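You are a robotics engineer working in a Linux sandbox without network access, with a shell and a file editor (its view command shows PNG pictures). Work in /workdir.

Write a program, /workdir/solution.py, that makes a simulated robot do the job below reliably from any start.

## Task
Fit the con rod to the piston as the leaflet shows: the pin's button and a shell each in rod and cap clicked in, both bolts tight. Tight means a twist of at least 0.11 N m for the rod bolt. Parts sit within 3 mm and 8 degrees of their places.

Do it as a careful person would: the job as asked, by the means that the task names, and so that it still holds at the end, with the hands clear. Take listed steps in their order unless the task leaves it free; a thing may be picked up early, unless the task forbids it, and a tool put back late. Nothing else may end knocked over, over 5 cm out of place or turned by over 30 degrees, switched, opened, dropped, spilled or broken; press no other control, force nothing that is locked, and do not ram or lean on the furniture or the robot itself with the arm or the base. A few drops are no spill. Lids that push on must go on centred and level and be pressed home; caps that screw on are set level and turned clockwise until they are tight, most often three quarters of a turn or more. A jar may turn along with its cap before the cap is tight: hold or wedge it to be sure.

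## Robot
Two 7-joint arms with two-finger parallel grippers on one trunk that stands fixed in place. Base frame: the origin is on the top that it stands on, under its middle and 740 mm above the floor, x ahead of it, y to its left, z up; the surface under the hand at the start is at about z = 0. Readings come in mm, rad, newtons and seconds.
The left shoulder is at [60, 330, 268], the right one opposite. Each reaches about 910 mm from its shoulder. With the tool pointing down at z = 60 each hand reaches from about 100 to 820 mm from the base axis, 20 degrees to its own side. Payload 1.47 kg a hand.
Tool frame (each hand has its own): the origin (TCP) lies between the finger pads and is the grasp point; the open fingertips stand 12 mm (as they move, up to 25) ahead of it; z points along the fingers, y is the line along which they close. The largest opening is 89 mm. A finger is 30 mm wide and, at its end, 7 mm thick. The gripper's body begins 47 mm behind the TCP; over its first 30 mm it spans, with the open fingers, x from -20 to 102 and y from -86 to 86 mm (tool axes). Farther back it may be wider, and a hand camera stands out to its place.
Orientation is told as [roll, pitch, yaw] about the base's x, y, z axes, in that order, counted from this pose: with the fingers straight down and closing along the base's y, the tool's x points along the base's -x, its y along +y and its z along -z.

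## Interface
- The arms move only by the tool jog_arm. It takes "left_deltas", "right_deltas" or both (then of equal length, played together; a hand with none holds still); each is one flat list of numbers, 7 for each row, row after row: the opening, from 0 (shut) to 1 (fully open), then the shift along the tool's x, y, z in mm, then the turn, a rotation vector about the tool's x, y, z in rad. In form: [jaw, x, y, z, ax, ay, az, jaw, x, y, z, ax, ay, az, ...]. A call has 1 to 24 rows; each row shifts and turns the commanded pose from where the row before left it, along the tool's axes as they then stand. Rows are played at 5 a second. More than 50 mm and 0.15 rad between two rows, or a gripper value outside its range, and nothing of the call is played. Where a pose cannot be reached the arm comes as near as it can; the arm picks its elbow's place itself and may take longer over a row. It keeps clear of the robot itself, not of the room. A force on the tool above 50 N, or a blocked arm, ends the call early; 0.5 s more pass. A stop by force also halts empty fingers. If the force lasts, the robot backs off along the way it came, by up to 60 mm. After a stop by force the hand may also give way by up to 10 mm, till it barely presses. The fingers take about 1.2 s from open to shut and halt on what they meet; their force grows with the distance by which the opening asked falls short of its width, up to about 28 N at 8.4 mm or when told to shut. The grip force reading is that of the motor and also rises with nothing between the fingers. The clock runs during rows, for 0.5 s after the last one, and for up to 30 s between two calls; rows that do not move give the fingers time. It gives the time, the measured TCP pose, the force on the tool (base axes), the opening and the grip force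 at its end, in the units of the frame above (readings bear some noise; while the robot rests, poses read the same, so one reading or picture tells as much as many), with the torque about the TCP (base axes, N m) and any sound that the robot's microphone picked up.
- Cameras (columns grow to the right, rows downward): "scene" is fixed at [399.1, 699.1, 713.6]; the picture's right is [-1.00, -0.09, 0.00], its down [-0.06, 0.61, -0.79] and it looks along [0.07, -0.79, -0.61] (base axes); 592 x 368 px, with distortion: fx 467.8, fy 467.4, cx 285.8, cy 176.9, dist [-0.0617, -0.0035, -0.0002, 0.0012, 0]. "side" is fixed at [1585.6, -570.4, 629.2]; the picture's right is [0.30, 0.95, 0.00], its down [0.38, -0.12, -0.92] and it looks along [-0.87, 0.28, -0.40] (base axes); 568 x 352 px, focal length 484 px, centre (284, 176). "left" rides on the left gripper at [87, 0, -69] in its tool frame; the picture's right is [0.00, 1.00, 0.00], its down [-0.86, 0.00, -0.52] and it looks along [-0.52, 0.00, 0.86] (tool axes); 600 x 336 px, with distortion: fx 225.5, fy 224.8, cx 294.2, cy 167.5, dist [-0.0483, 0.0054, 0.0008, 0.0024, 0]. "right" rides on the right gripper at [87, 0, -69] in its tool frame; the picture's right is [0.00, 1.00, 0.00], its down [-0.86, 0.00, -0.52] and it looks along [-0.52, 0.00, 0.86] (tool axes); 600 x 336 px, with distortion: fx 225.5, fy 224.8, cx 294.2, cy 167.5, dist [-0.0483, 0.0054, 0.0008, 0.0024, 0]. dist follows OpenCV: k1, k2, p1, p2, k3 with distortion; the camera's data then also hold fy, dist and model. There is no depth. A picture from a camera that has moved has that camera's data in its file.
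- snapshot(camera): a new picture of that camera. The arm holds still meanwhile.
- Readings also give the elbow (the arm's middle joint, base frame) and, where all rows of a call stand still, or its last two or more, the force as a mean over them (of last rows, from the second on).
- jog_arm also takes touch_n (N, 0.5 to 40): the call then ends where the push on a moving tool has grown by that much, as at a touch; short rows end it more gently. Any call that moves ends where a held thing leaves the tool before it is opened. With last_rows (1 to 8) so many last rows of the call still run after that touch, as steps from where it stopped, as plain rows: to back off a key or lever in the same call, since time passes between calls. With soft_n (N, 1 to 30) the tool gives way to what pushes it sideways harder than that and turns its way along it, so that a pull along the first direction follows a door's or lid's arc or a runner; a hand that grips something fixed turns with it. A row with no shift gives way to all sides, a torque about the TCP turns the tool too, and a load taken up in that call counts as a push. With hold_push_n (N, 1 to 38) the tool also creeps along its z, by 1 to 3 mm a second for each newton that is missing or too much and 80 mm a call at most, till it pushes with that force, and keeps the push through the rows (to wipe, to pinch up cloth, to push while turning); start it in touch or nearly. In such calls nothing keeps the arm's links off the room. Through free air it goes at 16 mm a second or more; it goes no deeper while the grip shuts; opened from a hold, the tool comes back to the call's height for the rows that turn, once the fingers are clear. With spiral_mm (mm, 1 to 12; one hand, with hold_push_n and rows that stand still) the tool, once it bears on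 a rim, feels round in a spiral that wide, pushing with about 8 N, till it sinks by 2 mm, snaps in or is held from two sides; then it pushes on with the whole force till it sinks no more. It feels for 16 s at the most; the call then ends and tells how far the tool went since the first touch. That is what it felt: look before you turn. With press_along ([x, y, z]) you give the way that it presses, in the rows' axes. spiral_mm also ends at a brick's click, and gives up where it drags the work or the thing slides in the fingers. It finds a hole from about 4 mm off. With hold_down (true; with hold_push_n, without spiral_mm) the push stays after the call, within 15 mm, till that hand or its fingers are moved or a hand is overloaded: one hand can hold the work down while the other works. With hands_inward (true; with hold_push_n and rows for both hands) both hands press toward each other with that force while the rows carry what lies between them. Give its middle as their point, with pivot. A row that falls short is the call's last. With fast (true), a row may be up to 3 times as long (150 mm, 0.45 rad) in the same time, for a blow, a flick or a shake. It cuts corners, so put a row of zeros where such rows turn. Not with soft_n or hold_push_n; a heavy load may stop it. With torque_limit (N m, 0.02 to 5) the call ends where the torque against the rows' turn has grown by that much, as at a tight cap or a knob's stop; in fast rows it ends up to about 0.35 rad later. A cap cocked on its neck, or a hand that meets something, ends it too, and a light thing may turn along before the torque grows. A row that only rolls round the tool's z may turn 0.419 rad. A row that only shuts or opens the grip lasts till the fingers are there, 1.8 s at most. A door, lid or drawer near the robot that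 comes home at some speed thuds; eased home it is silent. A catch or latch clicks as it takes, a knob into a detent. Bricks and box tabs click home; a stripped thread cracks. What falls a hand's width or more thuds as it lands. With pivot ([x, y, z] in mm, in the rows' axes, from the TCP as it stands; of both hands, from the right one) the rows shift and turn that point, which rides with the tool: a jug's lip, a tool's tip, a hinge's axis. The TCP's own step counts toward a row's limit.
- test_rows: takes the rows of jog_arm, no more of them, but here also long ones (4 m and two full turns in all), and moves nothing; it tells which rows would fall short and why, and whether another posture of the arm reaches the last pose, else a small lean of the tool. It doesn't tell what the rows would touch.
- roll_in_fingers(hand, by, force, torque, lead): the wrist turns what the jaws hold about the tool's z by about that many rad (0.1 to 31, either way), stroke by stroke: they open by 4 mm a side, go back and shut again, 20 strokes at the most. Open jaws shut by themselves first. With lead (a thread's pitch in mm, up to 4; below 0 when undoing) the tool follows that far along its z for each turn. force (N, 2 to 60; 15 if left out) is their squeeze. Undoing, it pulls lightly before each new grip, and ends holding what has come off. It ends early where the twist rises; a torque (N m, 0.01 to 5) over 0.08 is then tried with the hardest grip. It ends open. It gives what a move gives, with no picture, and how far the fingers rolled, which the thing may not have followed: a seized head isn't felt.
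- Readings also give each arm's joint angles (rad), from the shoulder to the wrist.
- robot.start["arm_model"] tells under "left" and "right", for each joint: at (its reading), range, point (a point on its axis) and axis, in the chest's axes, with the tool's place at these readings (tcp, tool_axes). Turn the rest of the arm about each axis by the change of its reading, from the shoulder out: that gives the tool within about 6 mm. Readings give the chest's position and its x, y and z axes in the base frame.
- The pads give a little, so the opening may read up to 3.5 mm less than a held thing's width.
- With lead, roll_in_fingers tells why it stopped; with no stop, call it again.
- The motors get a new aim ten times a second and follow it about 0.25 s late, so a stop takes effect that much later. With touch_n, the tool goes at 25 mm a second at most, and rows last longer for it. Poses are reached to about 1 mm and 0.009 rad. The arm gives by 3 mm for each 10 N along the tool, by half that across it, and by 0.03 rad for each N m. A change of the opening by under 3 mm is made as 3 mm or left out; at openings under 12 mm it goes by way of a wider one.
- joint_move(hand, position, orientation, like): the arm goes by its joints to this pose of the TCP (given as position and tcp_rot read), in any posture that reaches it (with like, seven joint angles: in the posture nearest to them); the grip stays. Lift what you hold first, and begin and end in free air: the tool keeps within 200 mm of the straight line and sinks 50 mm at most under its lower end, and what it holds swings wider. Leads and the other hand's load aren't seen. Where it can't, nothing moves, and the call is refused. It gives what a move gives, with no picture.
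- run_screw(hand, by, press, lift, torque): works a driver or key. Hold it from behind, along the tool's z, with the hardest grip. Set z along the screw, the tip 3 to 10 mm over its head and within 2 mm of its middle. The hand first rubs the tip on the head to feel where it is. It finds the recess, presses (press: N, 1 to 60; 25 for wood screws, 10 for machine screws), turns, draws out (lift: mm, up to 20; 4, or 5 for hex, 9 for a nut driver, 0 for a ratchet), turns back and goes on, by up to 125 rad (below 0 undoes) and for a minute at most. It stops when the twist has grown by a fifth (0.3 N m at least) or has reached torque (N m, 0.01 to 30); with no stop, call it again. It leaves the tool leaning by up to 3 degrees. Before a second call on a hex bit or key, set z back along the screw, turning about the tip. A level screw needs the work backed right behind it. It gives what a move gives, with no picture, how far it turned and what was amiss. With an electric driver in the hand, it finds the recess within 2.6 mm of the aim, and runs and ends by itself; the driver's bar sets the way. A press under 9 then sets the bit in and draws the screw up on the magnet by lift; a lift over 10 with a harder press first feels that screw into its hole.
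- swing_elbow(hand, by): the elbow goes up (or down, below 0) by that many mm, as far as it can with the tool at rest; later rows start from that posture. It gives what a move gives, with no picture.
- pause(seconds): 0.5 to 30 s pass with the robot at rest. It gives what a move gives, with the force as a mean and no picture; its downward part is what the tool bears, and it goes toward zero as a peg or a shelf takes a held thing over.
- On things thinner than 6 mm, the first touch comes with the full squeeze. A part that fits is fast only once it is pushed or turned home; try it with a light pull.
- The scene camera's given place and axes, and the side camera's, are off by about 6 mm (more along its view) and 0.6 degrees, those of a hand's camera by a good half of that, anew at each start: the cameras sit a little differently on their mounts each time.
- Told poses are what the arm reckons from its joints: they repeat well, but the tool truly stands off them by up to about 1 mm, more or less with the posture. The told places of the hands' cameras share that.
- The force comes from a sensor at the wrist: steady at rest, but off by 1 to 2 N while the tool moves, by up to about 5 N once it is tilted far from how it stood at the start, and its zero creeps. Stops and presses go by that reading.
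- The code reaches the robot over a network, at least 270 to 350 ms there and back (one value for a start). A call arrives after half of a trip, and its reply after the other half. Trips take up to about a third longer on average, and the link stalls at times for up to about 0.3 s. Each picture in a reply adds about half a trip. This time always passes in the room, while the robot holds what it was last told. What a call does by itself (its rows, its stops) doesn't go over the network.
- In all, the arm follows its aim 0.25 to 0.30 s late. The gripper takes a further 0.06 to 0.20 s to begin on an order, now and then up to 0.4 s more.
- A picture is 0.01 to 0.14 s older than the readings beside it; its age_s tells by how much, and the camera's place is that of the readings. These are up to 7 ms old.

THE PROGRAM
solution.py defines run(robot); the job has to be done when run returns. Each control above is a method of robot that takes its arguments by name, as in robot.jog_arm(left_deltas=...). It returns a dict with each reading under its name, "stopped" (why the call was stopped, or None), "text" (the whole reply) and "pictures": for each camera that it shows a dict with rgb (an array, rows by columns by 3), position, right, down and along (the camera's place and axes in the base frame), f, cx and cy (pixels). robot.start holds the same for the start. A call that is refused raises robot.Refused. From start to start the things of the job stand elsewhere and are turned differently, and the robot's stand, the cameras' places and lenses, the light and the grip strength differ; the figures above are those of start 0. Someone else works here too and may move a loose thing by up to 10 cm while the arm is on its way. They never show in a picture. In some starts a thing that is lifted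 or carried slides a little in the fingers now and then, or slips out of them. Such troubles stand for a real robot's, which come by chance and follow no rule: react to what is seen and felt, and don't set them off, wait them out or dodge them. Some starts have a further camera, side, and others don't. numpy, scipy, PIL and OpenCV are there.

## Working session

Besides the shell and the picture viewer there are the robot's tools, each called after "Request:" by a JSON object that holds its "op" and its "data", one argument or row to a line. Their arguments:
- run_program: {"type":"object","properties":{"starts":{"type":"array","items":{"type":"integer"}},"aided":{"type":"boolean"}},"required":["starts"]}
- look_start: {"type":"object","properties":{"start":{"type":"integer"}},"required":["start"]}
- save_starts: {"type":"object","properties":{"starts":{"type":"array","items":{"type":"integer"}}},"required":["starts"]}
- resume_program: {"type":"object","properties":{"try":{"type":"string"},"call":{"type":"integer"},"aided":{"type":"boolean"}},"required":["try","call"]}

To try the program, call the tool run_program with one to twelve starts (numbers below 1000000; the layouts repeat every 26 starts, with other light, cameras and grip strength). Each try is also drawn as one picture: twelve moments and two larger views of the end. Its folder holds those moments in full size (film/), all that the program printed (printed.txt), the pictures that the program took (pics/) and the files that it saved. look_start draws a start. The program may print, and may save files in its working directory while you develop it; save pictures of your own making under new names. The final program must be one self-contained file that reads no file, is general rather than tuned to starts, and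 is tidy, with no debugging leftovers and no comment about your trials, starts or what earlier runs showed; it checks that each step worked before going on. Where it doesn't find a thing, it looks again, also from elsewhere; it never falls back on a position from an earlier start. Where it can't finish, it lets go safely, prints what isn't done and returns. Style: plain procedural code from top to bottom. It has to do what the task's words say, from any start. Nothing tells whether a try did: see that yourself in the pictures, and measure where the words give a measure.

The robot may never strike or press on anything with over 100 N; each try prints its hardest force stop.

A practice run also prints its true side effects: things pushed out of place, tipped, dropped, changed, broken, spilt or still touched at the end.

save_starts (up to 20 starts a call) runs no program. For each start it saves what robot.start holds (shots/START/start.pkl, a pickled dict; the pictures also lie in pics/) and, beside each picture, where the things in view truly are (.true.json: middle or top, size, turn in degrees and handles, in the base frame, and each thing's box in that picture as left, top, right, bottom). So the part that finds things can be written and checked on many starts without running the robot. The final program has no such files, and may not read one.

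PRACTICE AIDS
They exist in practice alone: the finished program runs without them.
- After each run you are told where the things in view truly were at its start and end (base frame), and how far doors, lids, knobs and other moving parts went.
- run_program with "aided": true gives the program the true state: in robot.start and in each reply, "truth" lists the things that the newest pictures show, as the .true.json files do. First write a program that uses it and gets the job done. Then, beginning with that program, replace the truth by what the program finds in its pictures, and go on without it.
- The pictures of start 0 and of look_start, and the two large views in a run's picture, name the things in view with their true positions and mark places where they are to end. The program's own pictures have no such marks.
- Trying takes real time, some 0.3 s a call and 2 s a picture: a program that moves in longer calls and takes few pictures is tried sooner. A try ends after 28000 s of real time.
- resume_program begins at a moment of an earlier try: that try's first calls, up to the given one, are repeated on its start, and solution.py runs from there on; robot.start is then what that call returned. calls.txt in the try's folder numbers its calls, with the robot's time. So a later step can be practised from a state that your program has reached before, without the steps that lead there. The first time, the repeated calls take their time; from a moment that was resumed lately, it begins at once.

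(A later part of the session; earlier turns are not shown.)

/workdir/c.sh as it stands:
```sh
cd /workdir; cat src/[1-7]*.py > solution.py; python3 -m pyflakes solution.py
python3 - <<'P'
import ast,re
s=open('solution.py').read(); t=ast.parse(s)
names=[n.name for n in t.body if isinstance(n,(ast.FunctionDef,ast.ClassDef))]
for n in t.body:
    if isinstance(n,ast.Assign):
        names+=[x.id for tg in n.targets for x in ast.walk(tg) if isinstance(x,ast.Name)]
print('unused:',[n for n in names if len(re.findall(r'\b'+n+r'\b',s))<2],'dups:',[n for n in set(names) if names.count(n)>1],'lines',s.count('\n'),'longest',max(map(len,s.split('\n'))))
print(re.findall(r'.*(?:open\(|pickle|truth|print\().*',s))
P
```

```bash
cd /workdir && sh c.sh && cp solution.py v/clean_088.py && rm -rf src_bak_088 && cp -r src src_bak_088 && cat src/60_handle.py
```

```text
unused: [] dups: [] lines 2516 longest 171
['            print("a view is left out:", trouble)', '            print(f"{name}: {trouble}; trying again")', '                print(f"clearing the {hand} hand: {trouble}")', '        print("The rod is fitted to the piston.")', '        print(f"Stopped: {trouble}. Not done:", ", ".join(step[0] for step in STEPS[done:]))']


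# ----------------------------------------------------------------------------------------------
# Taking, passing on and putting down
# ----------------------------------------------------------------------------------------------
CRADLE, FAR_OFF = (180, -80, 0), (0, -3000, 0)  # in the fixture's frame: the pin's cradle, and a spot with nothing round it
ROLLING = ("pin", "button")  # these are carried low, since they would roll off the bench after a fall
SURE = 0.135  # the trust in a seen part that ends the search for it


def known(kind):
    """The loose part of this kind that was seen best, or None."""
    return max((part for part in S["loose"] if part["kind"] == kind), key=trust, default=None)


def search(kind, spots, height):
    """Looks at spots until a part of this kind is known for sure, and tells whether it came to that."""
    for spot in spots:
        if known(kind) and trust(known(kind)) > SURE:
            break
        review(tour([spot], height), spot, 260)
    return known(kind) and trust(known(kind)) > SURE


def find(kind):
    """A loose part of this kind; if none is known for sure, it is looked for where such parts were last, and then all over the bench."""
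    places = S["places"].get(kind, [])[:3]
    near = [place * [1, 1, 0] + side * 70 * EX for place in places for side in SIDES]
    grid = [apply(S["F"], (u, v, 0)) for v in (-130, 40, 210) for u in (-110, 110, -330, 330, -520, 500)]
    for height in (300, 240):
        if not search(kind, near, height) and places and kind in ("dowel", "button") and clear_plate(kind):
            raise Trouble(f"the {kind} lay on the fixture's plate")
        if not search(kind, sorted(grid, key=lambda spot: norm(spot - places[0]) if places else 0), height):
            S["misses"] = []
        if known(kind):
            note_place(kind, centre(known(kind)))
            return known(kind)
        S["dropped"].add(kind)
    raise Hopeless(f"the {kind} is nowhere to be seen")


def miss(part):
    """Notes that a part was not to be had where it had been seen."""
    S["misses"].append((part["kind"], centre(part)))


def set_held(hand, kind, hold, X):
    S["held"][hand] = {**hold, "kind": kind, "meant": hold.get("meant", hold["part"]), "part": X, "balls": cover_balls(kind, X)}


def let_go(hand, opening):
    set_gap(hand, opening)
    S["held"].pop(hand, None)


def lie_in_fingers(views, held):
    """The pose of a held part in these views, which have the same tool pose, and whether it has slid."""
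    tool, model = views[0]["tool"], SHAPES[held["kind"]]
    T, pad = tool @ held["part"], apply(tool, held["pad"])
    R = axes(pad - views[0]["camera"][:3, 3], tool[:3, 1])
    same, quality = fit(views, model, T, freedoms(pad, R, (0.4, 0.3, 0.15), (0.5, 0.8, 0.5)), search=False)
    if held["kind"] == "pin":
        swung = (frame(pad) @ turn(tool[:3, 1], angle) @ frame(-pad) @ T for angle in rad([-12, -9, -6, -3, 3, 6, 9, 12]))
        other, better = max((fit(views, model, X, freedoms(pad, R, (0.6, 0.3, 0.2), (0.5, 1, 0.5)), search=False) for X in swung), key=lambda found: found[1])
        if better > max(quality + 0.02, 0.35) and gap_between(same, other)[1] > 0.04:
            return other, True
    if quality > 0.55:
        return same, False
    depth = 1.0 if held["kind"] in ("rod", "cap", "lined cap", "copper shell", "bright shell") else 0.25
    other, better = max((fit(views, model, T, freedoms(pad, R, (slide, 0.3, slide * depth), (0.7, 2, 0.7))) for slide in (1.5, 4, 4)), key=lambda found: found[1])
    return (other, True) if better > max(quality + 0.08, 0.25) else (same, False)


def examine(hand):
    """Takes a picture and finds in it how the part lies in the fingers; gives the view, with the part as part of the gripper.

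    A slide is believed only if it still shows together with a second picture, which has another background."""
    view, held, here = look(hand), S["held"][hand], commanded(hand)
    T, slid = lie_in_fingers([view], held)
    if slid:
        glide(hand, here @ shift(z=-25))
        T, slid = lie_in_fingers([view, {**look(hand), "camera": view["camera"], "gripper": view["gripper"]}], held)
        glide(hand, here)
    set_held(hand, held["kind"], held, inv(view["tool"]) @ T)
    view["gripper"] = view["gripper"] + placed(T, PRISMS[held["kind"]])
    return view


def nearest_pick(hand, part, option, stage):
    """The same pick for a part that was seen anew, from the pose at which the hand stands."""
    options = sorted(pick_options(part, option["hold"]), key=lambda o: norm(o["poses"][stage] - option["poses"][stage]) + 10 * o["cost"]
                     + 200 * gap_between(o["poses"][2], option["poses"][2])[1])
    if not options or np.any(np.greater(gap_between(options[0]["poses"][stage], pose(hand)), (25, 0.35))):
        raise Trouble(f"the {part['kind']} lies otherwise than it seemed")
    if not len(course(hand, [pose(hand)] + options[0]["poses"][1:], joints(hand))[0]):
        raise Trouble(f"the {part['kind']} is out of this posture's reach")
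    return options[0]


def update(part):
    set_loose([part if other["name"] == part["name"] else other for other in S["loose"]])
    return next(other for other in S["loose"] if other["T"] is part["T"])


def take(part, option):
    """Looks at a part twice on the way down, grips it and lifts it."""
    kind, hand, hold = part["kind"], option["hand"], option["hold"]
    if reading(hand, "finger_gap") > option["open"] + 10:
        set_gap(hand, option["open"])
    set_gap(take_up(option), option["open"])
    views = [look(hand)]
    review(views, centre(part), 130)
    seen = min((p for p in S["loose"] if p["kind"] == kind), key=lambda p: norm(centre(p) - centre(part)), default=None)
    if not seen or norm(centre(seen) - centre(part)) > 30:
        miss(part)
        raise Trouble(f"the {kind} is not where it was")
    part = update(identify(views, seen) or seen)
    option = nearest_pick(hand, part, option, 0)
    glide(hand, option["poses"][1])
    views.append(read_bench(look(hand)))
    still = judge(views[1:], part)
    if still and (still["score"] * still["edges"] < 0.02 or norm(centre(still) - centre(part)) > 5):
        miss(part)
        review(views[1:], centre(part), 130)
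        glide(hand, option["poses"][0])
        raise Trouble(f"the {kind} is not where it was")
    part = update(identify(views, part) or part)
    option = nearest_pick(hand, part, option, 1)
    above, near, grasp = option["poses"]
    if abs(reading(hand, "finger_gap") - option["open"]) > 3:
        set_gap(hand, option["open"])
    glide(hand, near)
    line(hand, blend(near, grasp, 0.7), grasp, step=4, touch_n=5)
    if gap_between(pose(hand), grasp)[0] > 3 or abs(set_gap(hand, 0) - hold["width"] + 1) > 5:
        set_gap(hand, option["open"])
        line(hand, near, above)
        set_loose([p for p in S["loose"] if p["name"] != part["name"]])
        miss(part)
        lose(kind, centre(part))
        raise Trouble(f"the fingers did not get hold of the {kind}")
    X = inv(pose(hand)) @ option["T"]
    set_held(hand, kind, hold, moved(X, (hold["part"][1, 3] - X[1, 3]) * EY))
    set_loose([p for p in S["loose"] if p["name"] != part["name"]])
    S["misses"] = []
    glide(hand, moved(grasp, 12 * EZ), *([moved(grasp, 28 * EZ)] if kind in ROLLING else [near, blend(near, above, 0.3)]), step=12)
    examine(hand)


def near_edge(spot):
    """How far a spot lies within the strip along the bench's front edge, from which a part may roll off."""
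    return max(BENCH_LOW[1] + 170 - apply(inv(S["F"]), spot)[1], 0)


def lying(kind, rest, spot, angle=0.0):
    T = turn(EZ, angle) @ RESTS[kind][rest][0]
    return {"kind": kind, "rest": rest, "name": "", "score": 0.3, "T": moved(T, (spot - apply(T, MIDDLE[kind])) * [1, 1, 0])}


def detours(kind, onward):
    """For each way to lay a part on the bench, how often it must then be turned over until a hold leads on to its seat,
    and the prospects of each hand and hold by way of the bench."""
    takes = {rest: {number for number, hold in enumerate(HOLDS[kind]) if pick_options(lying(kind, rest, apply(S["F"], FAR_OFF)), hold)}
             for rest, (_, _, rarity) in enumerate(RESTS[kind]) if rarity <= 1}
    leading, turns = {number for (_, number), (cost, _) in onward.items() if cost < np.inf}, {}
    for count in range(3):
        turns = {**{rest: count for rest in takes if takes[rest] & leading}, **turns}
        leading = leading.union(*[takes[rest] for rest in turns])
    return turns, {(hand, number): (HOLDS[kind][number]["cost"] + 5 * min((turns[rest] for rest in turns if number in takes[rest]), default=np.inf), None)
                   for hand, number in onward}


def free_places(kind, rest):
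    """Ways for a part to lie in one of its rests, for each of the handiest free spots. The pin's first rest is its cradle."""
    if (kind, rest) == ("pin", 0):
        return [[lying(kind, rest, apply(S["F"], CRADLE), rotvec(S["F"][:3, :3])[2])]]
    spots = [apply(S["F"], (u, v, 0)) for u in np.arange(-420, 421, 35) for v in np.arange(-170, 250, 35) if abs(u) > 100 or "button" not in S["to fit"]]
    room = distances(np.array([[spot + 10 * EZ, spot + 90 * EZ] for spot in spots]), obstacles()).min(axis=1) - SIZE[kind]
    costs = [norm(spot - (360, 0, 0)) + 0.5 * norm(spot - S["F"][:3, 3]) + 2 * near_edge(spot) + 8 * max(60 - r, 0) for spot, r in zip(spots, room)]
    chosen = []
    for number in np.argsort(costs):
        if room[number] > 30 and len(chosen) < 10 and all(norm(spots[number] - spot) > 65 for spot in chosen):
            chosen.append(spots[number])
    return [[lying(kind, rest, spot, angle) for angle in rad(np.arange(0, 360, 60))] for spot in chosen]


def put_down(hand, onward=None):
    """Lays what a hand holds on a free spot of the bench, from which it can be taken toward its seat if that is asked."""
    held, kind = S["held"][hand], S["held"][hand]["kind"]
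    turns, by_bench = detours(kind, onward or {(hand, number): (0, None) for number in range(len(HOLDS[kind]))})
    best = None
    for rest in sorted(turns, key=lambda rest: (turns[rest], RESTS[kind][rest][2])):
        for count, parts in enumerate(free_places(kind, rest)):
            for part in parts:
                option = cheapest(pick_options(part, held), [hand])
                again = option and (plan_pick(part, by_bench if turns[rest] else onward) if onward else {"cost": 0.0})
                if again and (not best or option["cost"] + again["cost"] < best[0]):
                    best = option["cost"] + again["cost"], option, part
            if best and best[0] < 2 + 1.5 * count + 5 * turns[rest]:
                break
        if best:
            break
    else:
        raise Hopeless(f"there is no way to put the {kind} down")
    _, option, part = best
    go(hand, option["postures"]) if OTHER[hand] in S["held"] else take_up(option)
    examine(hand)
    above, near, grasp = (T @ held["part"] @ inv(S["held"][hand]["part"]) for T in option["poses"])
    line(hand, near, moved(grasp, -4 * EZ), step=4, touch_n=4)
    let_go(hand, option["open"])
    glide(hand, moved(pose(hand), near[:3, 3] - grasp[:3, 3]), above)
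    set_loose(S["loose"] + [part])


def drag_clear(part):
    """Draws a part that no hand can take toward free bench, with shut fingertips set on top of it; a round one goes best lengthwise."""
    kind, others = part["kind"], obstacles([part["name"]])
    axis = part["T"][:3, 2] * [1, 1, 0] * (kind in ROUND)
    points = apply(part["T"], POINTS[kind][:300])
    top = min(points[points[:, 2] > points[:, 2].max() - 2], key=lambda point: norm(point - centre(part)))
    touches = [(tips["cost"] + abs(aside) / 4, frame(top) @ G @ inv(tips["part"]) @ shift(y=aside))
               for tips in fingertips((0, 0, 0), (0, 25, 45, 70)) for G in spins(12) for aside in (0, 4, -4)]
    touches = [(cost, passage([moved(on, 100 * EZ), on], [0], [part["name"]]), on) for cost, on in touches]
    options = []
    for way in (70 * heading(angle) for angle in rad(np.arange(0, 360, 30))):
        room = distances(points + np.linspace(0, 1, 8)[:, None, None] * way, others).min(axis=1)
        cost = max(4 - room[-1] / 25, 0) + norm(top + way - (380, 0, 0)) / 100 + near_edge(top + way) / 30 + norm(np.cross(way, axis)) / 35
        for tilted, tight, on in touches if room.min() > min(room[0], 0) - 1 else ():
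            poses = [moved(on, 100 * EZ), moved(on, 12 * EZ), on, moved(on, way), moved(on, way + 80 * EZ)]
            options.append({"poses": poses, "cost": cost + tilted + tight})
    options = sorted((o for o in options if o["cost"] < np.inf), key=lambda o: o["cost"])[:200]
    option = cheapest([{**o, "cost": o["cost"] + passage(o["poses"][2:], [0], [part["name"]]) / 2} for o in options])
    set_loose([p for p in S["loose"] if option or p["name"] != part["name"]])
    if option:
        set_gap(option["hand"], 0)
        hand, (_, near, on, there, away) = take_up(option), option["poses"]
        overlap, shown, _, _ = looks([read_bench(look(hand))], part)
        if overlap > 0.25 or shown < 25:
            glide(hand, near)
            line(hand, moved(on, -8 * EZ), step=2, touch_n=5)
            rows = [np.zeros(7)] * 6 + rows_between(hand, on, there, 4)
            play(hand, rows, hold_push_n=9 if kind == "rod" else 4, press_along=(-EZ @ on[:3, :3]).tolist())
            S["aim"][hand] = pose(hand)
            glide(hand, moved(pose(hand), away[:3, 3] - there[:3, 3]))
        set_loose([p for p in S["loose"] if p["name"] != part["name"]])
    miss(part)
    lose(kind, centre(part))


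def clear_plate(kind):
    """Draws a small part off the fixture's base plate if two views show a pale patch at one place there, and tells whether it did."""
    views = tour([apply(S["F"], (u, v, 0)) for u in (-130, 130) for v in (-90, 0, 90)], 240)
    pairs = [(a, b) for first, second in combinations(map(patches_on_plate, views), 2) for a in first for b in second]
    for points in sorted((np.r_[a, b] for a, b in pairs if norm(a.mean(axis=0) - b.mean(axis=0)) < 6), key=len, reverse=True):
        along = np.linalg.svd(points - points.mean(axis=0), full_matrices=False)[2][0]
        part = lying(kind, 1, points.mean(axis=0), np.arctan2(along[0], -along[1]))
        part["T"] = moved(part["T"], PLATE_TOP * EZ)
        if trust(part) > SURE:
            drag_clear(part)
            return True
    return False


def hand_over(giver, hold, relative):
    """Passes a part in mid-air to the other hand, which takes it at this pose in the giver's tool frame."""
    taker, held = OTHER[giver], S["held"][giver]
    attitudes, ends = Rotation.random(1500, RANDOM).as_matrix(), (pose(giver)[:3, 3], S["F"][:3, 3] + 260 * EZ)
    spots = [np.array((x, y, z)) for x in range(200, 481, 70) for y in range(-210, 211, 70) for z in (135, 180, 260, 380)]
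    spots = [spot for spot in spots if distances(spot, obstacles()) > 60]
    risks = [1.5 * sum(exposure(np.linspace(spot, end, 8)) for end in ends) + abs(spot[1]) / 300 for spot in spots]
    best = None
    for count, number in enumerate(np.argsort(risks)):
        spot, risk = spots[number], risks[number]
        if best and best[0] < risk + 1 + count / 8:
            break
        inward = {hand: unit(unit((spot - SHOULDER[hand]) * [1, 1, 0]) - 0.5 * EZ) for hand in HANDS}
        for R in attitudes[np.argsort(-attitudes[:, :, 2] @ inward[giver] - attitudes @ relative[:3, 2] @ inward[taker])[:40]]:
            giving, taking = [frame(spot, R), frame(spot, R) @ shift(z=-70)], [frame(spot, R) @ relative @ shift(z=z) for z in (-75, 0)]
            cost = risk + passage(giving, [held["open"]], ()) + passage(taking, [hold["open"]], ())
            first, mine = course(giver, giving) if cost < (best[0] if best else np.inf) else ([], [])
            second, theirs = course(taker, taking, other=arm_cover(giver, mine[0])[:len(ARM_BALLS)]) if len(mine) else ([], [])
            if len(theirs) and (not best or cost + first[0] + second[0] < best[0]):
                best = cost + first[0] + second[0], mine, theirs
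    if not best:
        raise Trouble("the hands found no place to meet")
    take_up({"hand": giver, "postures": best[1]})
    examine(giver)
    set_gap(taker, hold["open"])
    go(taker, best[2])
    kind, G = held["kind"], inv(held["part"]) @ relative @ hold["part"]
    T = pose(giver) @ S["held"][giver]["part"]
    for back in (75, 35):
        glide(taker, T @ G @ inv(hold["part"]) @ shift(z=-back))
        seen, quality = fit([look(taker)], SHAPES[kind], T, freedoms(apply(T, MIDDLE[kind]), np.eye(3), (1.2, 1.2, 1.2), (1, 1, 1)))
        T = seen if quality > 0.25 else T
    grasp = T @ G @ inv(hold["part"])
    glide(taker, grasp @ shift(z=-25))
    line(taker, grasp, step=4, touch_n=5)
    if gap_between(pose(taker), grasp)[0] > 3 or abs(set_gap(taker, 0) - hold["width"] + 1) > 5:
        set_gap(taker, hold["open"])
        line(taker, grasp @ shift(z=-90))
        raise Trouble(f"the {taker} hand did not get hold of the {kind}")
    set_held(taker, kind, hold, inv(pose(taker)) @ T @ G)
    let_go(giver, held["width"] + 8)
    glide(giver, commanded(giver) @ shift(z=-70), step=12)
    park(giver)
    examine(taker)


def lay_aside(part):
    """Moves a loose part to a free spot, where it is to lie the way it is laid out if a hold allows that."""
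    for hand in list(S["held"]):
        put_down(hand)
    kind = part["kind"]
    option = plan_pick(part, {(hand, number): (hold["cost"] + 6 * (not pick_options(lying(kind, 0, apply(S["F"], FAR_OFF)), hold)), None)
                              for hand in HANDS for number, hold in enumerate(HOLDS[kind])})
    if option:
        take(part, option)
        put_down(option["hand"])
    else:
        drag_clear(part)
        find(kind)


def make_room(kind, seat):
    """Lays aside the loose parts that bar the way into a seat, and gives the prospects for that seat."""
    for hand in [hand for hand, held in S["held"].items() if held["kind"] != kind]:
        put_down(hand)
    for lost in S["dropped"] & set(S["to fit"]) - {kind}:
        find(lost)
    for _ in range(3):
        onward = prospects(kind, seat)
        least = min(cost for cost, _ in onward.values())
        way = free_way(kind, seat) if least > 3 else None
        if not way or way["cost"] + 2.5 >= least:
            break
        balls = gripper_balls(way["hold"]["open"])
        centres = np.array([apply(T, balls[:, :3]) for T in dense(way["poses"], 12, 0.1)])
        others = [part for part in S["loose"] if part["kind"] != kind and (kind, part["kind"]) != ("bright shell", "cap")]
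        if others:
            lay_aside(min(others, key=lambda part: (distances(centres, S["obstacles"][part["name"]]) - balls[:, 3]).min()))
    if least == np.inf:
        raise Trouble(f"no hand gets to the seat of the {kind}")
    return onward


def low_way(hand, options, axis):
    """Of ways into a level seat with this axis, the best when begun level with it; a straight move there is preferred."""
    held, here, straight, swung = S["held"][hand], commanded(hand), [], []
    points = np.c_[apply(held["part"], POINTS[held["kind"]][:200]), np.zeros(200)]
    for option in options:
        inward = [moved(option["poses"][1], 30 * axis + 6 * EZ), *option["poses"][1:]]
        swung.append({**option, "poses": inward, "cost": max(option["cost"], passage(inward[:2], [held["width"]], ASSEMBLY)) + 1})
        poses = [here, moved(inward[0], (here @ held["part"] - inward[0] @ held["part"])[:3, 3]), *inward[:2]]
        strain = course(hand, poses + inward[2:], joints(hand))[0]
        if len(strain) and np.min(tool_room(dense(poses, 12, 0.1), points)) > 5:
            cost = strain[0] + max(option["cost"], passage(poses, [held["width"]], ASSEMBLY))
            straight.append({**option, "hand": hand, "straight": poses[1:], "cost": cost})
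    return min(filter(None, straight + [cheapest(swung, [hand])]), key=lambda option: option["cost"], default=None)


def fetch(kind, seat):
    """Gets a part into a hand that can lead it into its seat, and gives the way to do that."""
    onward = make_room(kind, seat)
    for _ in range(6):
        hand = next(iter(S["held"]), None)
        if not hand:
            part = find(kind)
            option = plan_pick(part, onward)
            if not option or option["cost"] - option["later"] > 4.5:
                aside = plan_pick(part, detours(kind, onward)[1])
                option = aside if aside and (not option or aside["cost"] + 4.5 < option["cost"] - option["later"]) else option
            S["reaches"] += 1
            if not option or S["reaches"] % 5 == 0:
                drag_clear(part)
                raise Trouble(f"the {kind} lay where no hand could take it")
            take(part, option)
            S["reaches"] = 0
            continue
        held = S["held"][hand]
        slide = held["part"] @ inv(held["meant"])
        good = held["fits"] and norm(apply(slide, held["pad"]) - held["pad"]) < 6 and norm(rotvec(slide[:3, :3])) < 0.35
        options = place_options(seat, SPINS[kind], WAYS[kind], held) if good else []
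        direct, low = cheapest(options, [hand]), low_way(hand, options, seat[:3, 2]) if kind in ROLLING else None
        direct = low if direct and low and low["cost"] < direct["cost"] + 2 else direct
        cost, number, relative = min(((c + onward[OTHER[hand], n][0], n, T) for c, n, T in swaps(kind, held)), key=lambda o: o[0], default=(np.inf,) * 3)
        if direct and direct["cost"] < cost + 1:
            return direct
        if cost < np.inf:
            hand_over(hand, HOLDS[kind][number], relative)
        else:
            put_down(hand, onward)
    raise Trouble(f"the {kind} did not come into a good hold")
python3.13: No module named pyflakes
```

```bash
cd /workdir && cat src/70_job.py
```

```text
# ----------------------------------------------------------------------------------------------
# The job
# ----------------------------------------------------------------------------------------------
PIN_SEAT = shift(z=BORE_HEIGHT) @ ALONG_Y


def begin(robot):
    """Takes in the start, sets each hand's camera right on its own fingers, and gives the views so far."""
    S.update({"robot": robot, "reply": robot.start, "obstacles": dict(ROBOT), "unknown height": 270.0, "cast": {}, "fitted": {},
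              "loose": [], "dropped": set(), "places": {}, "misses": [], "held": {}, "heard": [], "failures": 0, "reaches": 0, "bumps": 0,
              "jaw": {hand: 1.0 for hand in HANDS}, "not reached": {hand: [] for hand in HANDS},
              "to fit": ["rod", "pin", "button", "dowel", "dowel", "copper shell", "bright shell", "cap", "bolt", "bolt"]})
    pictures = robot.start["pictures"]
    S["aim"] = {hand: pose(hand) for hand in HANDS}
    S["told mount"] = {hand: inv(pose(hand)) @ told_camera(pictures[hand]) for hand in HANDS}
    S["mount"] = dict(S["told mount"])
    views = [hand_view(name, picture) if name in HANDS else read_picture(picture, told_camera(picture)) for name, picture in pictures.items()]
    for hand in HANDS:
        own = [view for view in views if view.get("hand") == hand]
        glide(hand, moved(pose(hand), max(345 - pose(hand)[2, 3], 0) * EZ), step=40)
        for gap in (45, 14):
            set_gap(hand, gap)
            own.append(look(hand))
        calibrate_on_fingers(own)
        views += own[1:]
    return views


def survey(views):
    """Finds the fixture, the piston, the leaflet and the loose parts."""
    F = rough_fixture(views)[0]
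    for height in (430, 480, 530):
        set_fixture(F)
        choose_parking()
        views = views + tour([apply(F, (u, v, 0)) for u in (-330, 0, 330) for v in (-100, 200)], height)
        hand_views = [view for view in views if "hand" in view]
        seen, quality = calibrate_on_fixture(hand_views, rough_fixture(views)[0])
        agrees, F = gap_between(seen, F)[0] < 60 and quality > 0.3, seen
        if agrees:
            break
    else:
        raise Trouble("the fixture was not found")
    set_fixture(F)
    piston = fit(hand_views, SHAPES["piston"], F, freedoms(F[:3, 3], np.eye(3), (0.5, 0.5, 0), (0, 0, 2)), placed(F, PRISMS["fixture"]))[0]
    S["fitted"] = {"fixture": ("fixture", F), "piston": ("piston", piston)}
    hand_views = [view for view in hand_views if not 30 < view["gap"] < 60]
    balance_white(hand_views)
    leaflet, score = find_leaflet(hand_views)
    if score > 1:
        S["fitted"]["leaflet"] = "leaflet", leaflet
    avoid_leaflet()
    S["unknown height"] = 0.0
    review(hand_views)
    return views


def fit_rod():
    push_home("rod", "rod", in_fixture("fixture", shift(z=SPLIT_HEIGHT)), fingertips((0, 0, -20.2), closing=EY), (4, 10))


def face_bore():
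    """Turns the piston round if its open side is hard to get at and the other side is not.

    If neither is free, the hands may come closer to the leaflet while they work at the bore."""
    if S["failures"]:
        fit_rod()
    for margin in (4, -4, -10):
        avoid_leaflet(margin)
        here, there = (free_way("pin", fitted("piston") @ G @ PIN_SEAT)["cost"] for G in (np.eye(4), HALF_TURN))
        if min(here, there) < np.inf:
            break
    if there + 2.5 < here:
        turn_round()


def face_back():
    avoid_leaflet()
    if S["failures"]:
        fit_rod()
    if turned_round():
        turn_round()


def fit_pin():
    push_home("pin", "pin", in_fixture("piston", PIN_SEAT), fingertips((0, 7.5, 31.3), (45, 60, 32, 75, 88)), (8, 12, 16))


def fit_button():
    seat = in_fixture("piston", shift(0, -21.3, BORE_HEIGHT) @ ALONG_Y)
    tips = fingertips((0, 0, 20), (45, 60, 32, 75, 88))
    if not any(clicks_in("button", seat, tips, push) for push in (9, 12, 15)):
        raise Hopeless("the button did not click in")


def fit_dowel(side):
    push_home(f"dowel {side}", "dowel", in_fixture("rod", shift(side * BOLT_SPAN, 0, 2)), fingertips((0, 0, 8)), (4, 10))


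def fit_shell(kind, seat, off_middle):
    """Presses a shell in its middle. One that lies askew does not snap in; pressing each end flush sets it level."""
    middle = rolled(fingertips((0, 0, -16.6), closing=EY), (0, 12, -12))
    for push in (30, 33, 36, 38):
        if clicks_in(kind, seat, middle, push):
            return
        for end in SIDES:
            for firm in (30, 34, 38):
                if press(kind, kind, seat, fingertips((end * off_middle, 0, 0), closing=EY), firm) < 1.8:
                    break
    raise Hopeless(f"the {kind} did not click in")


def fit_copper_shell():
    fit_shell("copper shell", in_fixture("rod", np.eye(4)), 11)


def fit_bright_shell():
    if "bright shell" not in S["fitted"] and (find("cap")["rest"] or free_way("bright shell", in_cap())["cost"] > 4):
        lay_aside(find("cap"))
    fit_shell("bright shell", in_cap, 18)
    del S["fitted"]["bright shell"]
    S["to fit"][S["to fit"].index("cap")] = "lined cap"
    set_loose([{**part, "kind": "lined cap"} if part["kind"] == "cap" else part for part in S["loose"]])


def fit_cap():
    push_home("lined cap", "lined cap", in_fixture("rod", np.eye(4)), fingertips((0, 0, 32.5)), (8, 16))


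def bolt_seat(side):
    return in_fixture("lined cap", shift(side * BOLT_SPAN, 0, CAP_HEIGHT))


def set_bolt(side):
    """Puts a bolt into its hole if it is not there, and feels how far it stands out."""
    return press(f"bolt {side}", "bolt", bolt_seat(side), fingertips((0, 0, 13.8)), 4)


def tighten_bolt(side):
    if f"bolt {side}" not in S["fitted"]:
        set_bolt(side)
    tight = tighten(f"bolt {side}", bolt_seat(side))
    if set_bolt(side) > 2 or not tight:
        raise Trouble("the bolt is not tight yet")


STEPS = [("the rod in the piston", fit_rod), ("getting at the piston's bore", face_bore), ("the pin", fit_pin),
         ("the pin's button", fit_button), ("setting the piston as it stood", face_back),
         ("the first dowel", fit_dowel, -1), ("the second dowel", fit_dowel, 1), ("the shell in the rod", fit_copper_shell),
         ("the shell in the cap", fit_bright_shell), ("the cap on the rod", fit_cap), ("the first bolt", set_bolt, -1),
         ("the second bolt", set_bolt, 1), ("tightening the first bolt", tighten_bolt, -1), ("tightening the second bolt", tighten_bolt, 1)]


def do_step(name, step, *given):
    for failures in range(20):
        S["failures"] = failures
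        try:
            return step(*given)
        except Hopeless:
            raise
        except Exception as trouble:
            print(f"{name}: {trouble}; trying again")
    raise Hopeless("it failed too often")


def set_down_here(hand):
    """Lowers what a hand holds until it bears on something, and lets go."""
    line(hand, moved(pose(hand), -pose(hand)[2, 3] * EZ), step=5, touch_n=5)
    let_go(hand, S["held"][hand]["open"])
    line(hand, moved(pose(hand), 60 * EZ), touch_n=8)


def clear_hands():
    """Puts down what is still held and takes the hands away from the work."""
    for hand in sorted(HANDS, key=lambda hand: hand not in S["held"]):
        for attempt in range(4):
            try:
                if hand in S["held"]:
                    put_down(hand) if attempt < 2 and S["bumps"] < 3 else set_down_here(hand)
                elif attempt:
                    line(hand, pose(hand) @ shift(z=-40), touch_n=8)
                park(hand)
                break
            except Exception as trouble:
                print(f"clearing the {hand} hand: {trouble}")


def run(robot):
    done = 0
    try:
        survey(begin(robot))
        for step in STEPS:
            do_step(*step)
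            done += 1
        print("The rod is fitted to the piston.")
    except Exception as trouble:
        print(f"Stopped: {trouble}. Not done:", ", ".join(step[0] for step in STEPS[done:]))
    if "parking" in S:
        clear_hands()
```

Request:
{"op": "run_program", "data": {
  "starts": [414,415,416,417,418,419,420,421,422,423,424,425]
}}

```text
start 414: the program ran to its end; ended at 1512 s after 630 calls; force stops 0; side effects: none; picture: runs/088_start414/film.png
truly, at the start (base frame, mm): con rod middle [612.0, -382.0, 12.0], turned 33.0 degrees; gudgeon pin middle [312.0, -71.0, 26.0], turned 135.0 degrees; rod cap middle [413.0, -439.0, 17.0], turned 136.0 degrees; ring dowel middle [510.0, -241.0, 8.0], turned -98.0 degrees; pin button middle [311.0, -378.0, 10.0], turned -92.0 degrees; copper bearing shell middle [786.0, -611.0, 13.0], turned 47.0 degrees; bright bearing shell middle [615.0, -195.0, 13.0], turned 51.0 degrees; rod bolt middle [27.0, -140.0, 6.0], turned -86.0 degrees; rod bolt middle [317.0, 41.0, 6.0], turned 117.0 degrees; leaflet middle [373.0, -705.0, 133.0], turned 124.0 degrees; slipper piston middle [382.0, -255.0, 45.0], turned 135.0 degrees
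truly, at the end (base frame, mm): con rod middle [381.0, -254.0, 115.0], turned -46.0 degrees; gudgeon pin middle [382.0, -254.0, 53.0], turned 135.0 degrees; rod cap middle [381.0, -254.0, 211.0], turned -46.0 degrees; ring dowel middle [358.0, -230.0, 196.0], turned -143.0 degrees; pin button middle [405.0, -232.0, 54.0], turned 135.0 degrees; copper bearing shell middle [381.0, -254.0, 181.0], turned -45.0 degrees; bright bearing shell middle [381.0, -254.0, 207.0], turned 134.0 degrees; rod bolt middle [358.0, -230.0, 211.0], turned 103.0 degrees; rod bolt middle [405.0, -279.0, 211.0], turned 93.0 degrees; parts carton middle [-226.0, -240.0, 35.0], turned 132.0 degrees
The rod is fitted to the piston.

start 415: the program ran to its end; ended at 1576 s after 698 calls; force stops 0; side effects: none; picture: runs/088_start415/film.png
truly, at the start (base frame, mm): con rod middle [712.0, -304.0, 12.0], turned 42.0 degrees; gudgeon pin middle [382.0, -71.0, 26.0], turned 135.0 degrees; rod cap middle [317.0, -314.0, 17.0], turned 159.0 degrees; ring dowel middle [598.0, -183.0, 8.0], turned -88.0 degrees; ring dowel middle [515.0, -188.0, 8.0], turned 166.0 degrees; pin button middle [370.0, -137.0, 10.0], turned -148.0 degrees; copper bearing shell middle [754.0, -541.0, 13.0], turned 171.0 degrees; bright bearing shell middle [652.0, -596.0, 13.0], turned 167.0 degrees; rod bolt middle [358.0, -187.0, 6.0], turned 128.0 degrees; rod bolt middle [180.0, 4.0, 6.0], turned -47.0 degrees; leaflet middle [423.0, -645.0, 133.0], turned 147.0 degrees; slipper piston middle [453.0, -255.0, 45.0], turned 135.0 degrees
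truly, at the end (base frame, mm): con rod middle [452.0, -254.0, 115.0], turned 135.0 degrees; gudgeon pin middle [453.0, -254.0, 53.0], turned 135.0 degrees; rod cap middle [452.0, -254.0, 211.0], turned 135.0 degrees; pin button middle [476.0, -231.0, 54.0], turned -45.0 degrees; copper bearing shell middle [452.0, -254.0, 181.0], turned 135.0 degrees; bright bearing shell middle [452.0, -254.0, 207.0], turned -45.0 degrees; rod bolt middle [428.0, -230.0, 211.0], turned 126.0 degrees; rod bolt middle [476.0, -278.0, 211.0], turned -17.0 degrees; parts carton middle [-156.0, -240.0, 35.0], turned 132.0 degrees; parts carton middle [-304.0, -78.0, 35.0], turned 140.0 degrees
the first bolt: the bolt lay where no hand could take it; trying again
the first bolt: the bolt has left the fingers; trying again
the second bolt: the bolt lay where no hand could take it; trying again
The rod is fitted to the piston.

start 416: the program ran to its end; ended at 2049 s after 928 calls; force stops 0; side effects: none; picture: runs/088_start416/film.png
truly, at the start (base frame, mm): con rod middle [558.0, -296.0, 12.0], turned 38.0 degrees; gudgeon pin middle [312.0, 0.0, 26.0], turned 135.0 degrees; rod cap middle [756.0, -351.0, 17.0], turned 142.0 degrees; ring dowel middle [226.0, -247.0, 8.0], turned 140.0 degrees; pin button middle [392.0, -16.0, 10.0], turned -61.0 degrees; copper bearing shell middle [462.0, -362.0, 13.0], turned 91.0 degrees; bright bearing shell middle [493.0, -473.0, 13.0], turned 122.0 degrees; rod bolt middle [286.0, -64.0, 6.0], turned -26.0 degrees; rod bolt middle [485.0, -121.0, 6.0], turned 53.0 degrees; leaflet middle [357.0, -551.0, 133.0], turned 137.0 degrees; slipper piston middle [382.0, -184.0, 45.0], turned 135.0 degrees
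truly, at the end (base frame, mm): con rod middle [382.0, -184.0, 115.0], turned -45.0 degrees; gudgeon pin middle [382.0, -184.0, 53.0], turned 135.0 degrees; rod cap middle [382.0, -184.0, 211.0], turned -45.0 degrees; ring dowel middle [406.0, -208.0, 196.0], turned -46.0 degrees; pin button middle [405.0, -161.0, 54.0], turned -45.0 degrees; copper bearing shell middle [382.0, -184.0, 181.0], turned 135.0 degrees; bright bearing shell middle [382.0, -184.0, 207.0], turned -45.0 degrees; rod bolt middle [406.0, -208.0, 211.0], turned 128.0 degrees; rod bolt middle [358.0, -160.0, 211.0], turned 71.0 degrees; leaflet middle [357.0, -551.0, 133.0], turned 137.0 degrees
the shell in the cap: the bright shell has left the fingers; trying again
the cap on the rod: the lined cap has left the fingers; trying again
a view is left out: the right arm was stopped on its way
the cap on the rod: the left hand did not get hold of the lined cap; trying again
the cap on the rod: the left hand did not get hold of the lined cap; trying again
the cap on the rod: the left hand did not get hold of the lined cap; trying again
the cap on the rod: the left hand did not get hold of the lined cap; trying again
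the cap on the rod: the left hand did not get hold of the lined cap; trying again
the cap on the rod: the left hand did not get hold of the lined cap; trying again
the cap on the rod: the left hand did not get hold of the lined cap; trying again
the cap on the rod: the left hand did not get hold of the lined cap; trying again
the cap on the rod: the left hand did not get hold of the lined cap; trying again
the cap on the rod: the lined cap has left the fingers; trying again
The rod is fitted to the piston.

start 417: the program ran to its end; ended at 1301 s after 543 calls; force stops 0; side effects: none; picture: runs/088_start417/film.png
truly, at the start (base frame, mm): con rod middle [628.0, -359.0, 12.0], turned 35.0 degrees; gudgeon pin middle [382.0, -71.0, 26.0], turned 135.0 degrees; rod cap middle [497.0, -486.0, 17.0], turned -173.0 degrees; ring dowel middle [520.0, -72.0, 8.0], turned 145.0 degrees; ring dowel middle [331.0, -118.0, 8.0], turned -25.0 degrees; pin button middle [428.0, -384.0, 10.0], turned 86.0 degrees; copper bearing shell middle [695.0, -688.0, 13.0], turned -157.0 degrees; bright bearing shell middle [641.0, -179.0, 13.0], turned -3.0 degrees; rod bolt middle [408.0, 50.0, 6.0], turned 0.0 degrees; rod bolt middle [512.0, -163.0, 6.0], turned 74.0 degrees; leaflet middle [347.0, -629.0, 133.0], turned 129.0 degrees; slipper piston middle [453.0, -255.0, 45.0], turned 135.0 degrees
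truly, at the end (base frame, mm): con rod middle [452.0, -254.0, 115.0], turned 135.0 degrees; gudgeon pin middle [452.0, -254.0, 53.0], turned 135.0 degrees; rod cap middle [452.0, -254.0, 211.0], turned 134.0 degrees; ring dowel middle [476.0, -279.0, 196.0], turned 160.0 degrees; ring dowel middle [428.0, -230.0, 196.0], turned -44.0 degrees; pin button middle [475.0, -232.0, 54.0], turned -45.0 degrees; copper bearing shell middle [452.0, -254.0, 181.0], turned -45.0 degrees; bright bearing shell middle [452.0, -254.0, 207.0], turned -46.0 degrees; rod bolt middle [428.0, -230.0, 211.0], turned 65.0 degrees; rod bolt middle [476.0, -279.0, 211.0], turned -112.0 degrees; leaflet middle [347.0, -629.0, 133.0], turned 129.0 degrees
The rod is fitted to the piston.

start 418: the program ran to its end; ended at 1285 s after 524 calls; force stops 0; side effects: none; picture: runs/088_start418/film.png
truly, at the start (base frame, mm): con rod middle [656.0, -299.0, 12.0], turned 14.0 degrees; gudgeon pin middle [382.0, -71.0, 26.0], turned 135.0 degrees; rod cap middle [542.0, -145.0, 17.0], turned -54.0 degrees; ring dowel middle [404.0, -347.0, 8.0], turned 95.0 degrees; ring dowel middle [465.0, -59.0, 8.0], turned 72.0 degrees; pin button middle [253.0, -29.0, 10.0], turned -64.0 degrees; copper bearing shell middle [546.0, -640.0, 13.0], turned -64.0 degrees; bright bearing shell middle [641.0, -452.0, 13.0], turned 162.0 degrees; rod bolt middle [341.0, -321.0, 6.0], turned -111.0 degrees; rod bolt middle [457.0, 22.0, 6.0], turned 105.0 degrees; leaflet middle [331.0, -650.0, 133.0], turned 127.0 degrees; slipper piston middle [453.0, -255.0, 45.0], turned 135.0 degrees
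truly, at the end (base frame, mm): con rod middle [452.0, -254.0, 115.0], turned 134.0 degrees; gudgeon pin middle [453.0, -254.0, 53.0], turned 135.0 degrees; rod cap middle [452.0, -254.0, 211.0], turned 134.0 degrees; ring dowel middle [428.0, -230.0, 196.0], turned 50.0 degrees; ring dowel middle [476.0, -279.0, 196.0], turned 60.0 degrees; pin button middle [476.0, -231.0, 54.0], turned 135.0 degrees; copper bearing shell middle [452.0, -254.0, 181.0], turned -45.0 degrees; bright bearing shell middle [452.0, -254.0, 207.0], turned -46.0 degrees; rod bolt middle [476.0, -279.0, 211.0], turned 135.0 degrees; rod bolt middle [428.0, -230.0, 211.0], turned 43.0 degrees; leaflet middle [331.0, -650.0, 133.0], turned 127.0 degrees
The rod is fitted to the piston.

start 419: the program ran to its end; ended at 1468 s after 617 calls; force stops 0; side effects: none; picture: runs/088_start419/film.png
truly, at the start (base frame, mm): con rod middle [664.0, -318.0, 12.0], turned 19.0 degrees; gudgeon pin middle [382.0, -71.0, 26.0], turned 135.0 degrees; rod cap middle [592.0, -595.0, 17.0], turned -9.0 degrees; ring dowel middle [222.0, -289.0, 8.0], turned 118.0 degrees; ring dowel middle [175.0, 82.0, 8.0], turned -13.0 degrees; pin button middle [348.0, -138.0, 10.0], turned -27.0 degrees; copper bearing shell middle [456.0, -435.0, 13.0], turned -21.0 degrees; bright bearing shell middle [692.0, -664.0, 13.0], turned -67.0 degrees; rod bolt middle [349.0, -7.0, 6.0], turned -13.0 degrees; rod bolt middle [344.0, -297.0, 7.0], turned 59.0 degrees; leaflet middle [410.0, -677.0, 133.0], turned 125.0 degrees; slipper piston middle [453.0, -255.0, 45.0], turned 135.0 degrees
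truly, at the end (base frame, mm): con rod middle [452.0, -254.0, 115.0], turned 134.0 degrees; gudgeon pin middle [453.0, -254.0, 53.0], turned 135.0 degrees; rod cap middle [452.0, -254.0, 211.0], turned 134.0 degrees; ring dowel middle [476.0, -279.0, 196.0], turned -116.0 degrees; ring dowel middle [429.0, -230.0, 196.0], turned -97.0 degrees; pin button middle [476.0, -231.0, 54.0], turned 135.0 degrees; copper bearing shell middle [452.0, -254.0, 181.0], turned -45.0 degrees; bright bearing shell middle [452.0, -254.0, 207.0], turned 134.0 degrees; rod bolt middle [429.0, -230.0, 211.0], turned 64.0 degrees; rod bolt middle [476.0, -279.0, 211.0], turned -120.0 degrees; leaflet middle [410.0, -677.0, 133.0], turned 125.0 degrees
the second dowel: the fingers did not get hold of the dowel; trying again
the cap on the rod: the lined cap has left the fingers; trying again
The rod is fitted to the piston.

start 420: the program ran to its end; ended at 1764 s after 802 calls; force stops 0; side effects: none; picture: runs/088_start420/film.png
truly, at the start (base frame, mm): con rod middle [627.0, -265.0, 12.0], turned 58.0 degrees; gudgeon pin middle [312.0, 0.0, 26.0], turned 135.0 degrees; rod cap middle [466.0, -349.0, 17.0], turned -53.0 degrees; ring dowel middle [282.0, -204.0, 8.0], turned -140.0 degrees; ring dowel middle [268.0, 85.0, 8.0], turned -30.0 degrees; pin button middle [167.0, 96.0, 10.0], turned 153.0 degrees; copper bearing shell middle [787.0, -306.0, 13.0], turned 143.0 degrees; bright bearing shell middle [534.0, -111.0, 13.0], turned -131.0 degrees; rod bolt middle [79.0, 185.0, 6.0], turned -131.0 degrees; rod bolt middle [228.0, -169.0, 6.0], turned -42.0 degrees; leaflet middle [349.0, -596.0, 133.0], turned 154.0 degrees; slipper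 piston middle [382.0, -184.0, 45.0], turned 135.0 degrees
truly, at the end (base frame, mm): con rod middle [382.0, -183.0, 115.0], turned -45.0 degrees; gudgeon pin middle [382.0, -184.0, 54.0], turned 135.0 degrees; rod cap middle [382.0, -183.0, 211.0], turned -45.0 degrees; ring dowel middle [358.0, -160.0, 196.0], turned -83.0 degrees; pin button middle [405.0, -161.0, 54.0], turned 135.0 degrees; copper bearing shell middle [382.0, -183.0, 181.0], turned 136.0 degrees; bright bearing shell middle [382.0, -183.0, 207.0], turned 136.0 degrees; rod bolt middle [406.0, -207.0, 211.0], turned 66.0 degrees; rod bolt middle [358.0, -159.0, 211.0], turned 127.0 degrees; leaflet middle [349.0, -596.0, 133.0], turned 154.0 degrees
the pin's button: the button has left the fingers; trying again
the pin's button: the button lies otherwise than it seemed; trying again
the cap on the rod: the lined cap has left the fingers; trying again
the cap on the rod: the lined cap has left the fingers; trying again
The rod is fitted to the piston.

start 421: the program ran to its end; ended at 1527 s after 639 calls; force stops 0; side effects: none; picture: runs/088_start421/film.png
truly, at the start (base frame, mm): con rod middle [642.0, -225.0, 12.0], turned 45.0 degrees; gudgeon pin middle [312.0, 0.0, 26.0], turned 135.0 degrees; rod cap middle [345.0, -321.0, 17.0], turned 172.0 degrees; ring dowel middle [370.0, -31.0, 8.0], turned 153.0 degrees; ring dowel middle [203.0, 47.0, 8.0], turned 76.0 degrees; pin button middle [272.0, -98.0, 10.0], turned 55.0 degrees; copper bearing shell middle [391.0, -408.0, 13.0], turned 142.0 degrees; bright bearing shell middle [514.0, -89.0, 13.0], turned 100.0 degrees; rod bolt middle [205.0, 130.0, 6.0], turned 89.0 degrees; rod bolt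 middle [201.0, -157.0, 6.0], turned -97.0 degrees; leaflet middle [398.0, -631.0, 133.0], turned 129.0 degrees; slipper piston middle [382.0, -184.0, 45.0], turned 135.0 degrees
truly, at the end (base frame, mm): con rod middle [381.0, -184.0, 115.0], turned -45.0 degrees; gudgeon pin middle [382.0, -184.0, 54.0], turned 135.0 degrees; rod cap middle [381.0, -184.0, 211.0], turned 135.0 degrees; ring dowel middle [405.0, -208.0, 196.0], turned 99.0 degrees; ring dowel middle [357.0, -160.0, 196.0], turned 29.0 degrees; pin button middle [405.0, -161.0, 54.0], turned -45.0 degrees; copper bearing shell middle [381.0, -184.0, 181.0], turned 135.0 degrees; bright bearing shell middle [381.0, -184.0, 207.0], turned -45.0 degrees; rod bolt middle [405.0, -208.0, 211.0], turned 124.0 degrees; rod bolt middle [357.0, -160.0, 211.0], turned 104.0 degrees; leaflet middle [398.0, -631.0, 133.0], turned 129.0 degrees
the rod in the piston: the rod has left the fingers; trying again
the pin's button: the button has left the fingers; trying again
the pin's button: the button has left the fingers; trying again
the pin's button: the button lay where no hand could take it; trying again
the pin's button: the button lies otherwise than it seemed; trying again
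the pin's button: the button has left the fingers; trying again
The rod is fitted to the piston.

start 422: the program ran to its end; ended at 1396 s after 583 calls; force stops 0; side effects: none; picture: runs/088_start422/film.png
truly, at the start (base frame, mm): con rod middle [644.0, -412.0, 12.0], turned 56.0 degrees; gudgeon pin middle [382.0, -71.0, 26.0], turned 135.0 degrees; rod cap middle [507.0, -602.0, 17.0], turned -39.0 degrees; ring dowel middle [310.0, -107.0, 8.0], turned 98.0 degrees; ring dowel middle [497.0, -136.0, 8.0], turned 121.0 degrees; pin button middle [376.0, -394.0, 10.0], turned 162.0 degrees; copper bearing shell middle [599.0, -558.0, 13.0], turned 94.0 degrees; bright bearing shell middle [637.0, -204.0, 13.0], turned -39.0 degrees; rod bolt middle [562.0, -160.0, 6.0], turned -3.0 degrees; rod bolt middle [278.0, -72.0, 6.0], turned 141.0 degrees; leaflet middle [314.0, -641.0, 133.0], turned 136.0 degrees; slipper piston middle [453.0, -255.0, 45.0], turned 135.0 degrees
truly, at the end (base frame, mm): con rod middle [452.0, -254.0, 115.0], turned 134.0 degrees; gudgeon pin middle [453.0, -254.0, 54.0], turned 135.0 degrees; rod cap middle [452.0, -254.0, 211.0], turned 134.0 degrees; ring dowel middle [476.0, -279.0, 196.0], turned 85.0 degrees; ring dowel middle [428.0, -230.0, 196.0], turned 137.0 degrees; pin button middle [475.0, -232.0, 54.0], turned 135.0 degrees; copper bearing shell middle [452.0, -254.0, 181.0], turned 135.0 degrees; bright bearing shell middle [452.0, -254.0, 207.0], turned 134.0 degrees; rod bolt middle [476.0, -279.0, 211.0], turned 63.0 degrees; rod bolt middle [428.0, -230.0, 211.0], turned 103.0 degrees; leaflet middle [314.0, -641.0, 133.0], turned 136.0 degrees
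the pin: the pin lies otherwise than it seemed; trying again
the pin: the pin lies otherwise than it seemed; trying again
The rod is fitted to the piston.

start 423: the program ran to its end; ended at 1350 s after 552 calls; force stops 0; side effects: none; picture: runs/088_start423/film.png
truly, at the start (base frame, mm): con rod middle [726.0, -318.0, 12.0], turned 41.0 degrees; gudgeon pin middle [382.0, -71.0, 26.0], turned 135.0 degrees; rod cap middle [550.0, -409.0, 17.0], turned 70.0 degrees; ring dowel middle [262.0, -200.0, 8.0], turned 0.0 degrees; ring dowel middle [448.0, -29.0, 8.0], turned -77.0 degrees; pin button middle [349.0, -311.0, 10.0], turned 3.0 degrees; copper bearing shell middle [772.0, -511.0, 13.0], turned -52.0 degrees; bright bearing shell middle [363.0, -436.0, 13.0], turned 3.0 degrees; rod bolt middle [270.0, 103.0, 6.0], turned 36.0 degrees; rod bolt middle [188.0, 8.0, 6.0], turned -122.0 degrees; slipper piston middle [453.0, -255.0, 45.0], turned 135.0 degrees; leaflet middle [363.0, -703.0, 133.0], turned 127.0 degrees
truly, at the end (base frame, mm): con rod middle [452.0, -254.0, 115.0], turned 134.0 degrees; gudgeon pin middle [453.0, -254.0, 53.0], turned 135.0 degrees; rod cap middle [452.0, -254.0, 211.0], turned -46.0 degrees; ring dowel middle [476.0, -279.0, 196.0], turned 72.0 degrees; ring dowel middle [429.0, -230.0, 196.0], turned -65.0 degrees; pin button middle [476.0, -231.0, 54.0], turned -45.0 degrees; copper bearing shell middle [452.0, -254.0, 181.0], turned -45.0 degrees; bright bearing shell middle [452.0, -254.0, 207.0], turned -47.0 degrees; rod bolt middle [476.0, -279.0, 211.0], turned 99.0 degrees; rod bolt middle [429.0, -230.0, 211.0], turned 126.0 degrees; leaflet middle [363.0, -703.0,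 133.0], turned 127.0 degrees
The rod is fitted to the piston.

start 424: the program ran to its end; ended at 1470 s after 618 calls; force stops 0; side effects: none; picture: runs/088_start424/film.png
truly, at the start (base frame, mm): con rod middle [625.0, -278.0, 12.0], turned 75.0 degrees; gudgeon pin middle [312.0, 0.0, 26.0], turned 135.0 degrees; rod cap middle [533.0, -128.0, 17.0], turned -148.0 degrees; ring dowel middle [220.0, 27.0, 8.0], turned 87.0 degrees; ring dowel middle [214.0, -203.0, 8.0], turned 64.0 degrees; pin button middle [367.0, -37.0, 10.0], turned 159.0 degrees; copper bearing shell middle [544.0, -530.0, 13.0], turned 41.0 degrees; bright bearing shell middle [559.0, -379.0, 13.0], turned 9.0 degrees; rod bolt middle [462.0, -30.0, 6.0], turned -54.0 degrees; rod bolt middle [28.0, -102.0, 7.0], turned -4.0 degrees; leaflet middle [357.0, -619.0, 133.0], turned 132.0 degrees; slipper piston middle [382.0, -184.0, 45.0], turned 135.0 degrees
truly, at the end (base frame, mm): con rod middle [382.0, -184.0, 115.0], turned -45.0 degrees; gudgeon pin middle [382.0, -184.0, 53.0], turned 135.0 degrees; rod cap middle [382.0, -184.0, 211.0], turned 135.0 degrees; ring dowel middle [358.0, -159.0, 196.0], turned 49.0 degrees; pin button middle [404.0, -161.0, 54.0], turned -44.0 degrees; copper bearing shell middle [382.0, -184.0, 181.0], turned 136.0 degrees; bright bearing shell middle [382.0, -184.0, 207.0], turned -45.0 degrees; rod bolt middle [406.0, -208.0, 211.0], turned 67.0 degrees; rod bolt middle [358.0, -159.0, 211.0], turned 105.0 degrees; leaflet middle [357.0, -619.0, 133.0], turned 132.0 degrees
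the shell in the cap: the bright shell is not where it was; trying again
The rod is fitted to the piston.

start 425: the program ran to its end; ended at 1506 s after 658 calls; force stops 0; side effects: none; picture: runs/088_start425/film.png
truly, at the start (base frame, mm): con rod middle [672.0, -319.0, 12.0], turned 29.0 degrees; gudgeon pin middle [382.0, -71.0, 26.0], turned 135.0 degrees; rod cap middle [383.0, -429.0, 17.0], turned 104.0 degrees; ring dowel middle [363.0, -163.0, 8.0], turned 103.0 degrees; ring dowel middle [295.0, -55.0, 8.0], turned 149.0 degrees; pin button middle [172.0, -125.0, 10.0], turned -10.0 degrees; copper bearing shell middle [754.0, -432.0, 13.0], turned -180.0 degrees; bright bearing shell middle [516.0, -388.0, 13.0], turned 73.0 degrees; rod bolt middle [451.0, -35.0, 6.0], turned 43.0 degrees; rod bolt middle [320.0, -302.0, 6.0], turned -124.0 degrees; leaflet middle [352.0, -691.0, 133.0], turned 136.0 degrees; slipper piston middle [453.0, -255.0, 45.0], turned 135.0 degrees
truly, at the end (base frame, mm): con rod middle [452.0, -254.0, 115.0], turned 134.0 degrees; gudgeon pin middle [453.0, -254.0, 53.0], turned 135.0 degrees; rod cap middle [452.0, -254.0, 211.0], turned -46.0 degrees; ring dowel middle [476.0, -279.0, 196.0], turned 91.0 degrees; ring dowel middle [429.0, -230.0, 196.0], turned 96.0 degrees; pin button middle [476.0, -231.0, 54.0], turned 135.0 degrees; copper bearing shell middle [452.0, -254.0, 181.0], turned 134.0 degrees; bright bearing shell middle [452.0, -254.0, 207.0], turned -46.0 degrees; rod bolt middle [429.0, -230.0, 211.0], turned 124.0 degrees; rod bolt middle [476.0, -279.0, 211.0], turned -114.0 degrees; leaflet middle [352.0, -691.0, 133.0], turned 136.0 degrees
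the pin's button: the button has left the fingers; trying again
the pin's button: the button lay where no hand could take it; trying again
the second dowel: the fingers did not get hold of the dowel; trying again
The rod is fitted to the piston.
```

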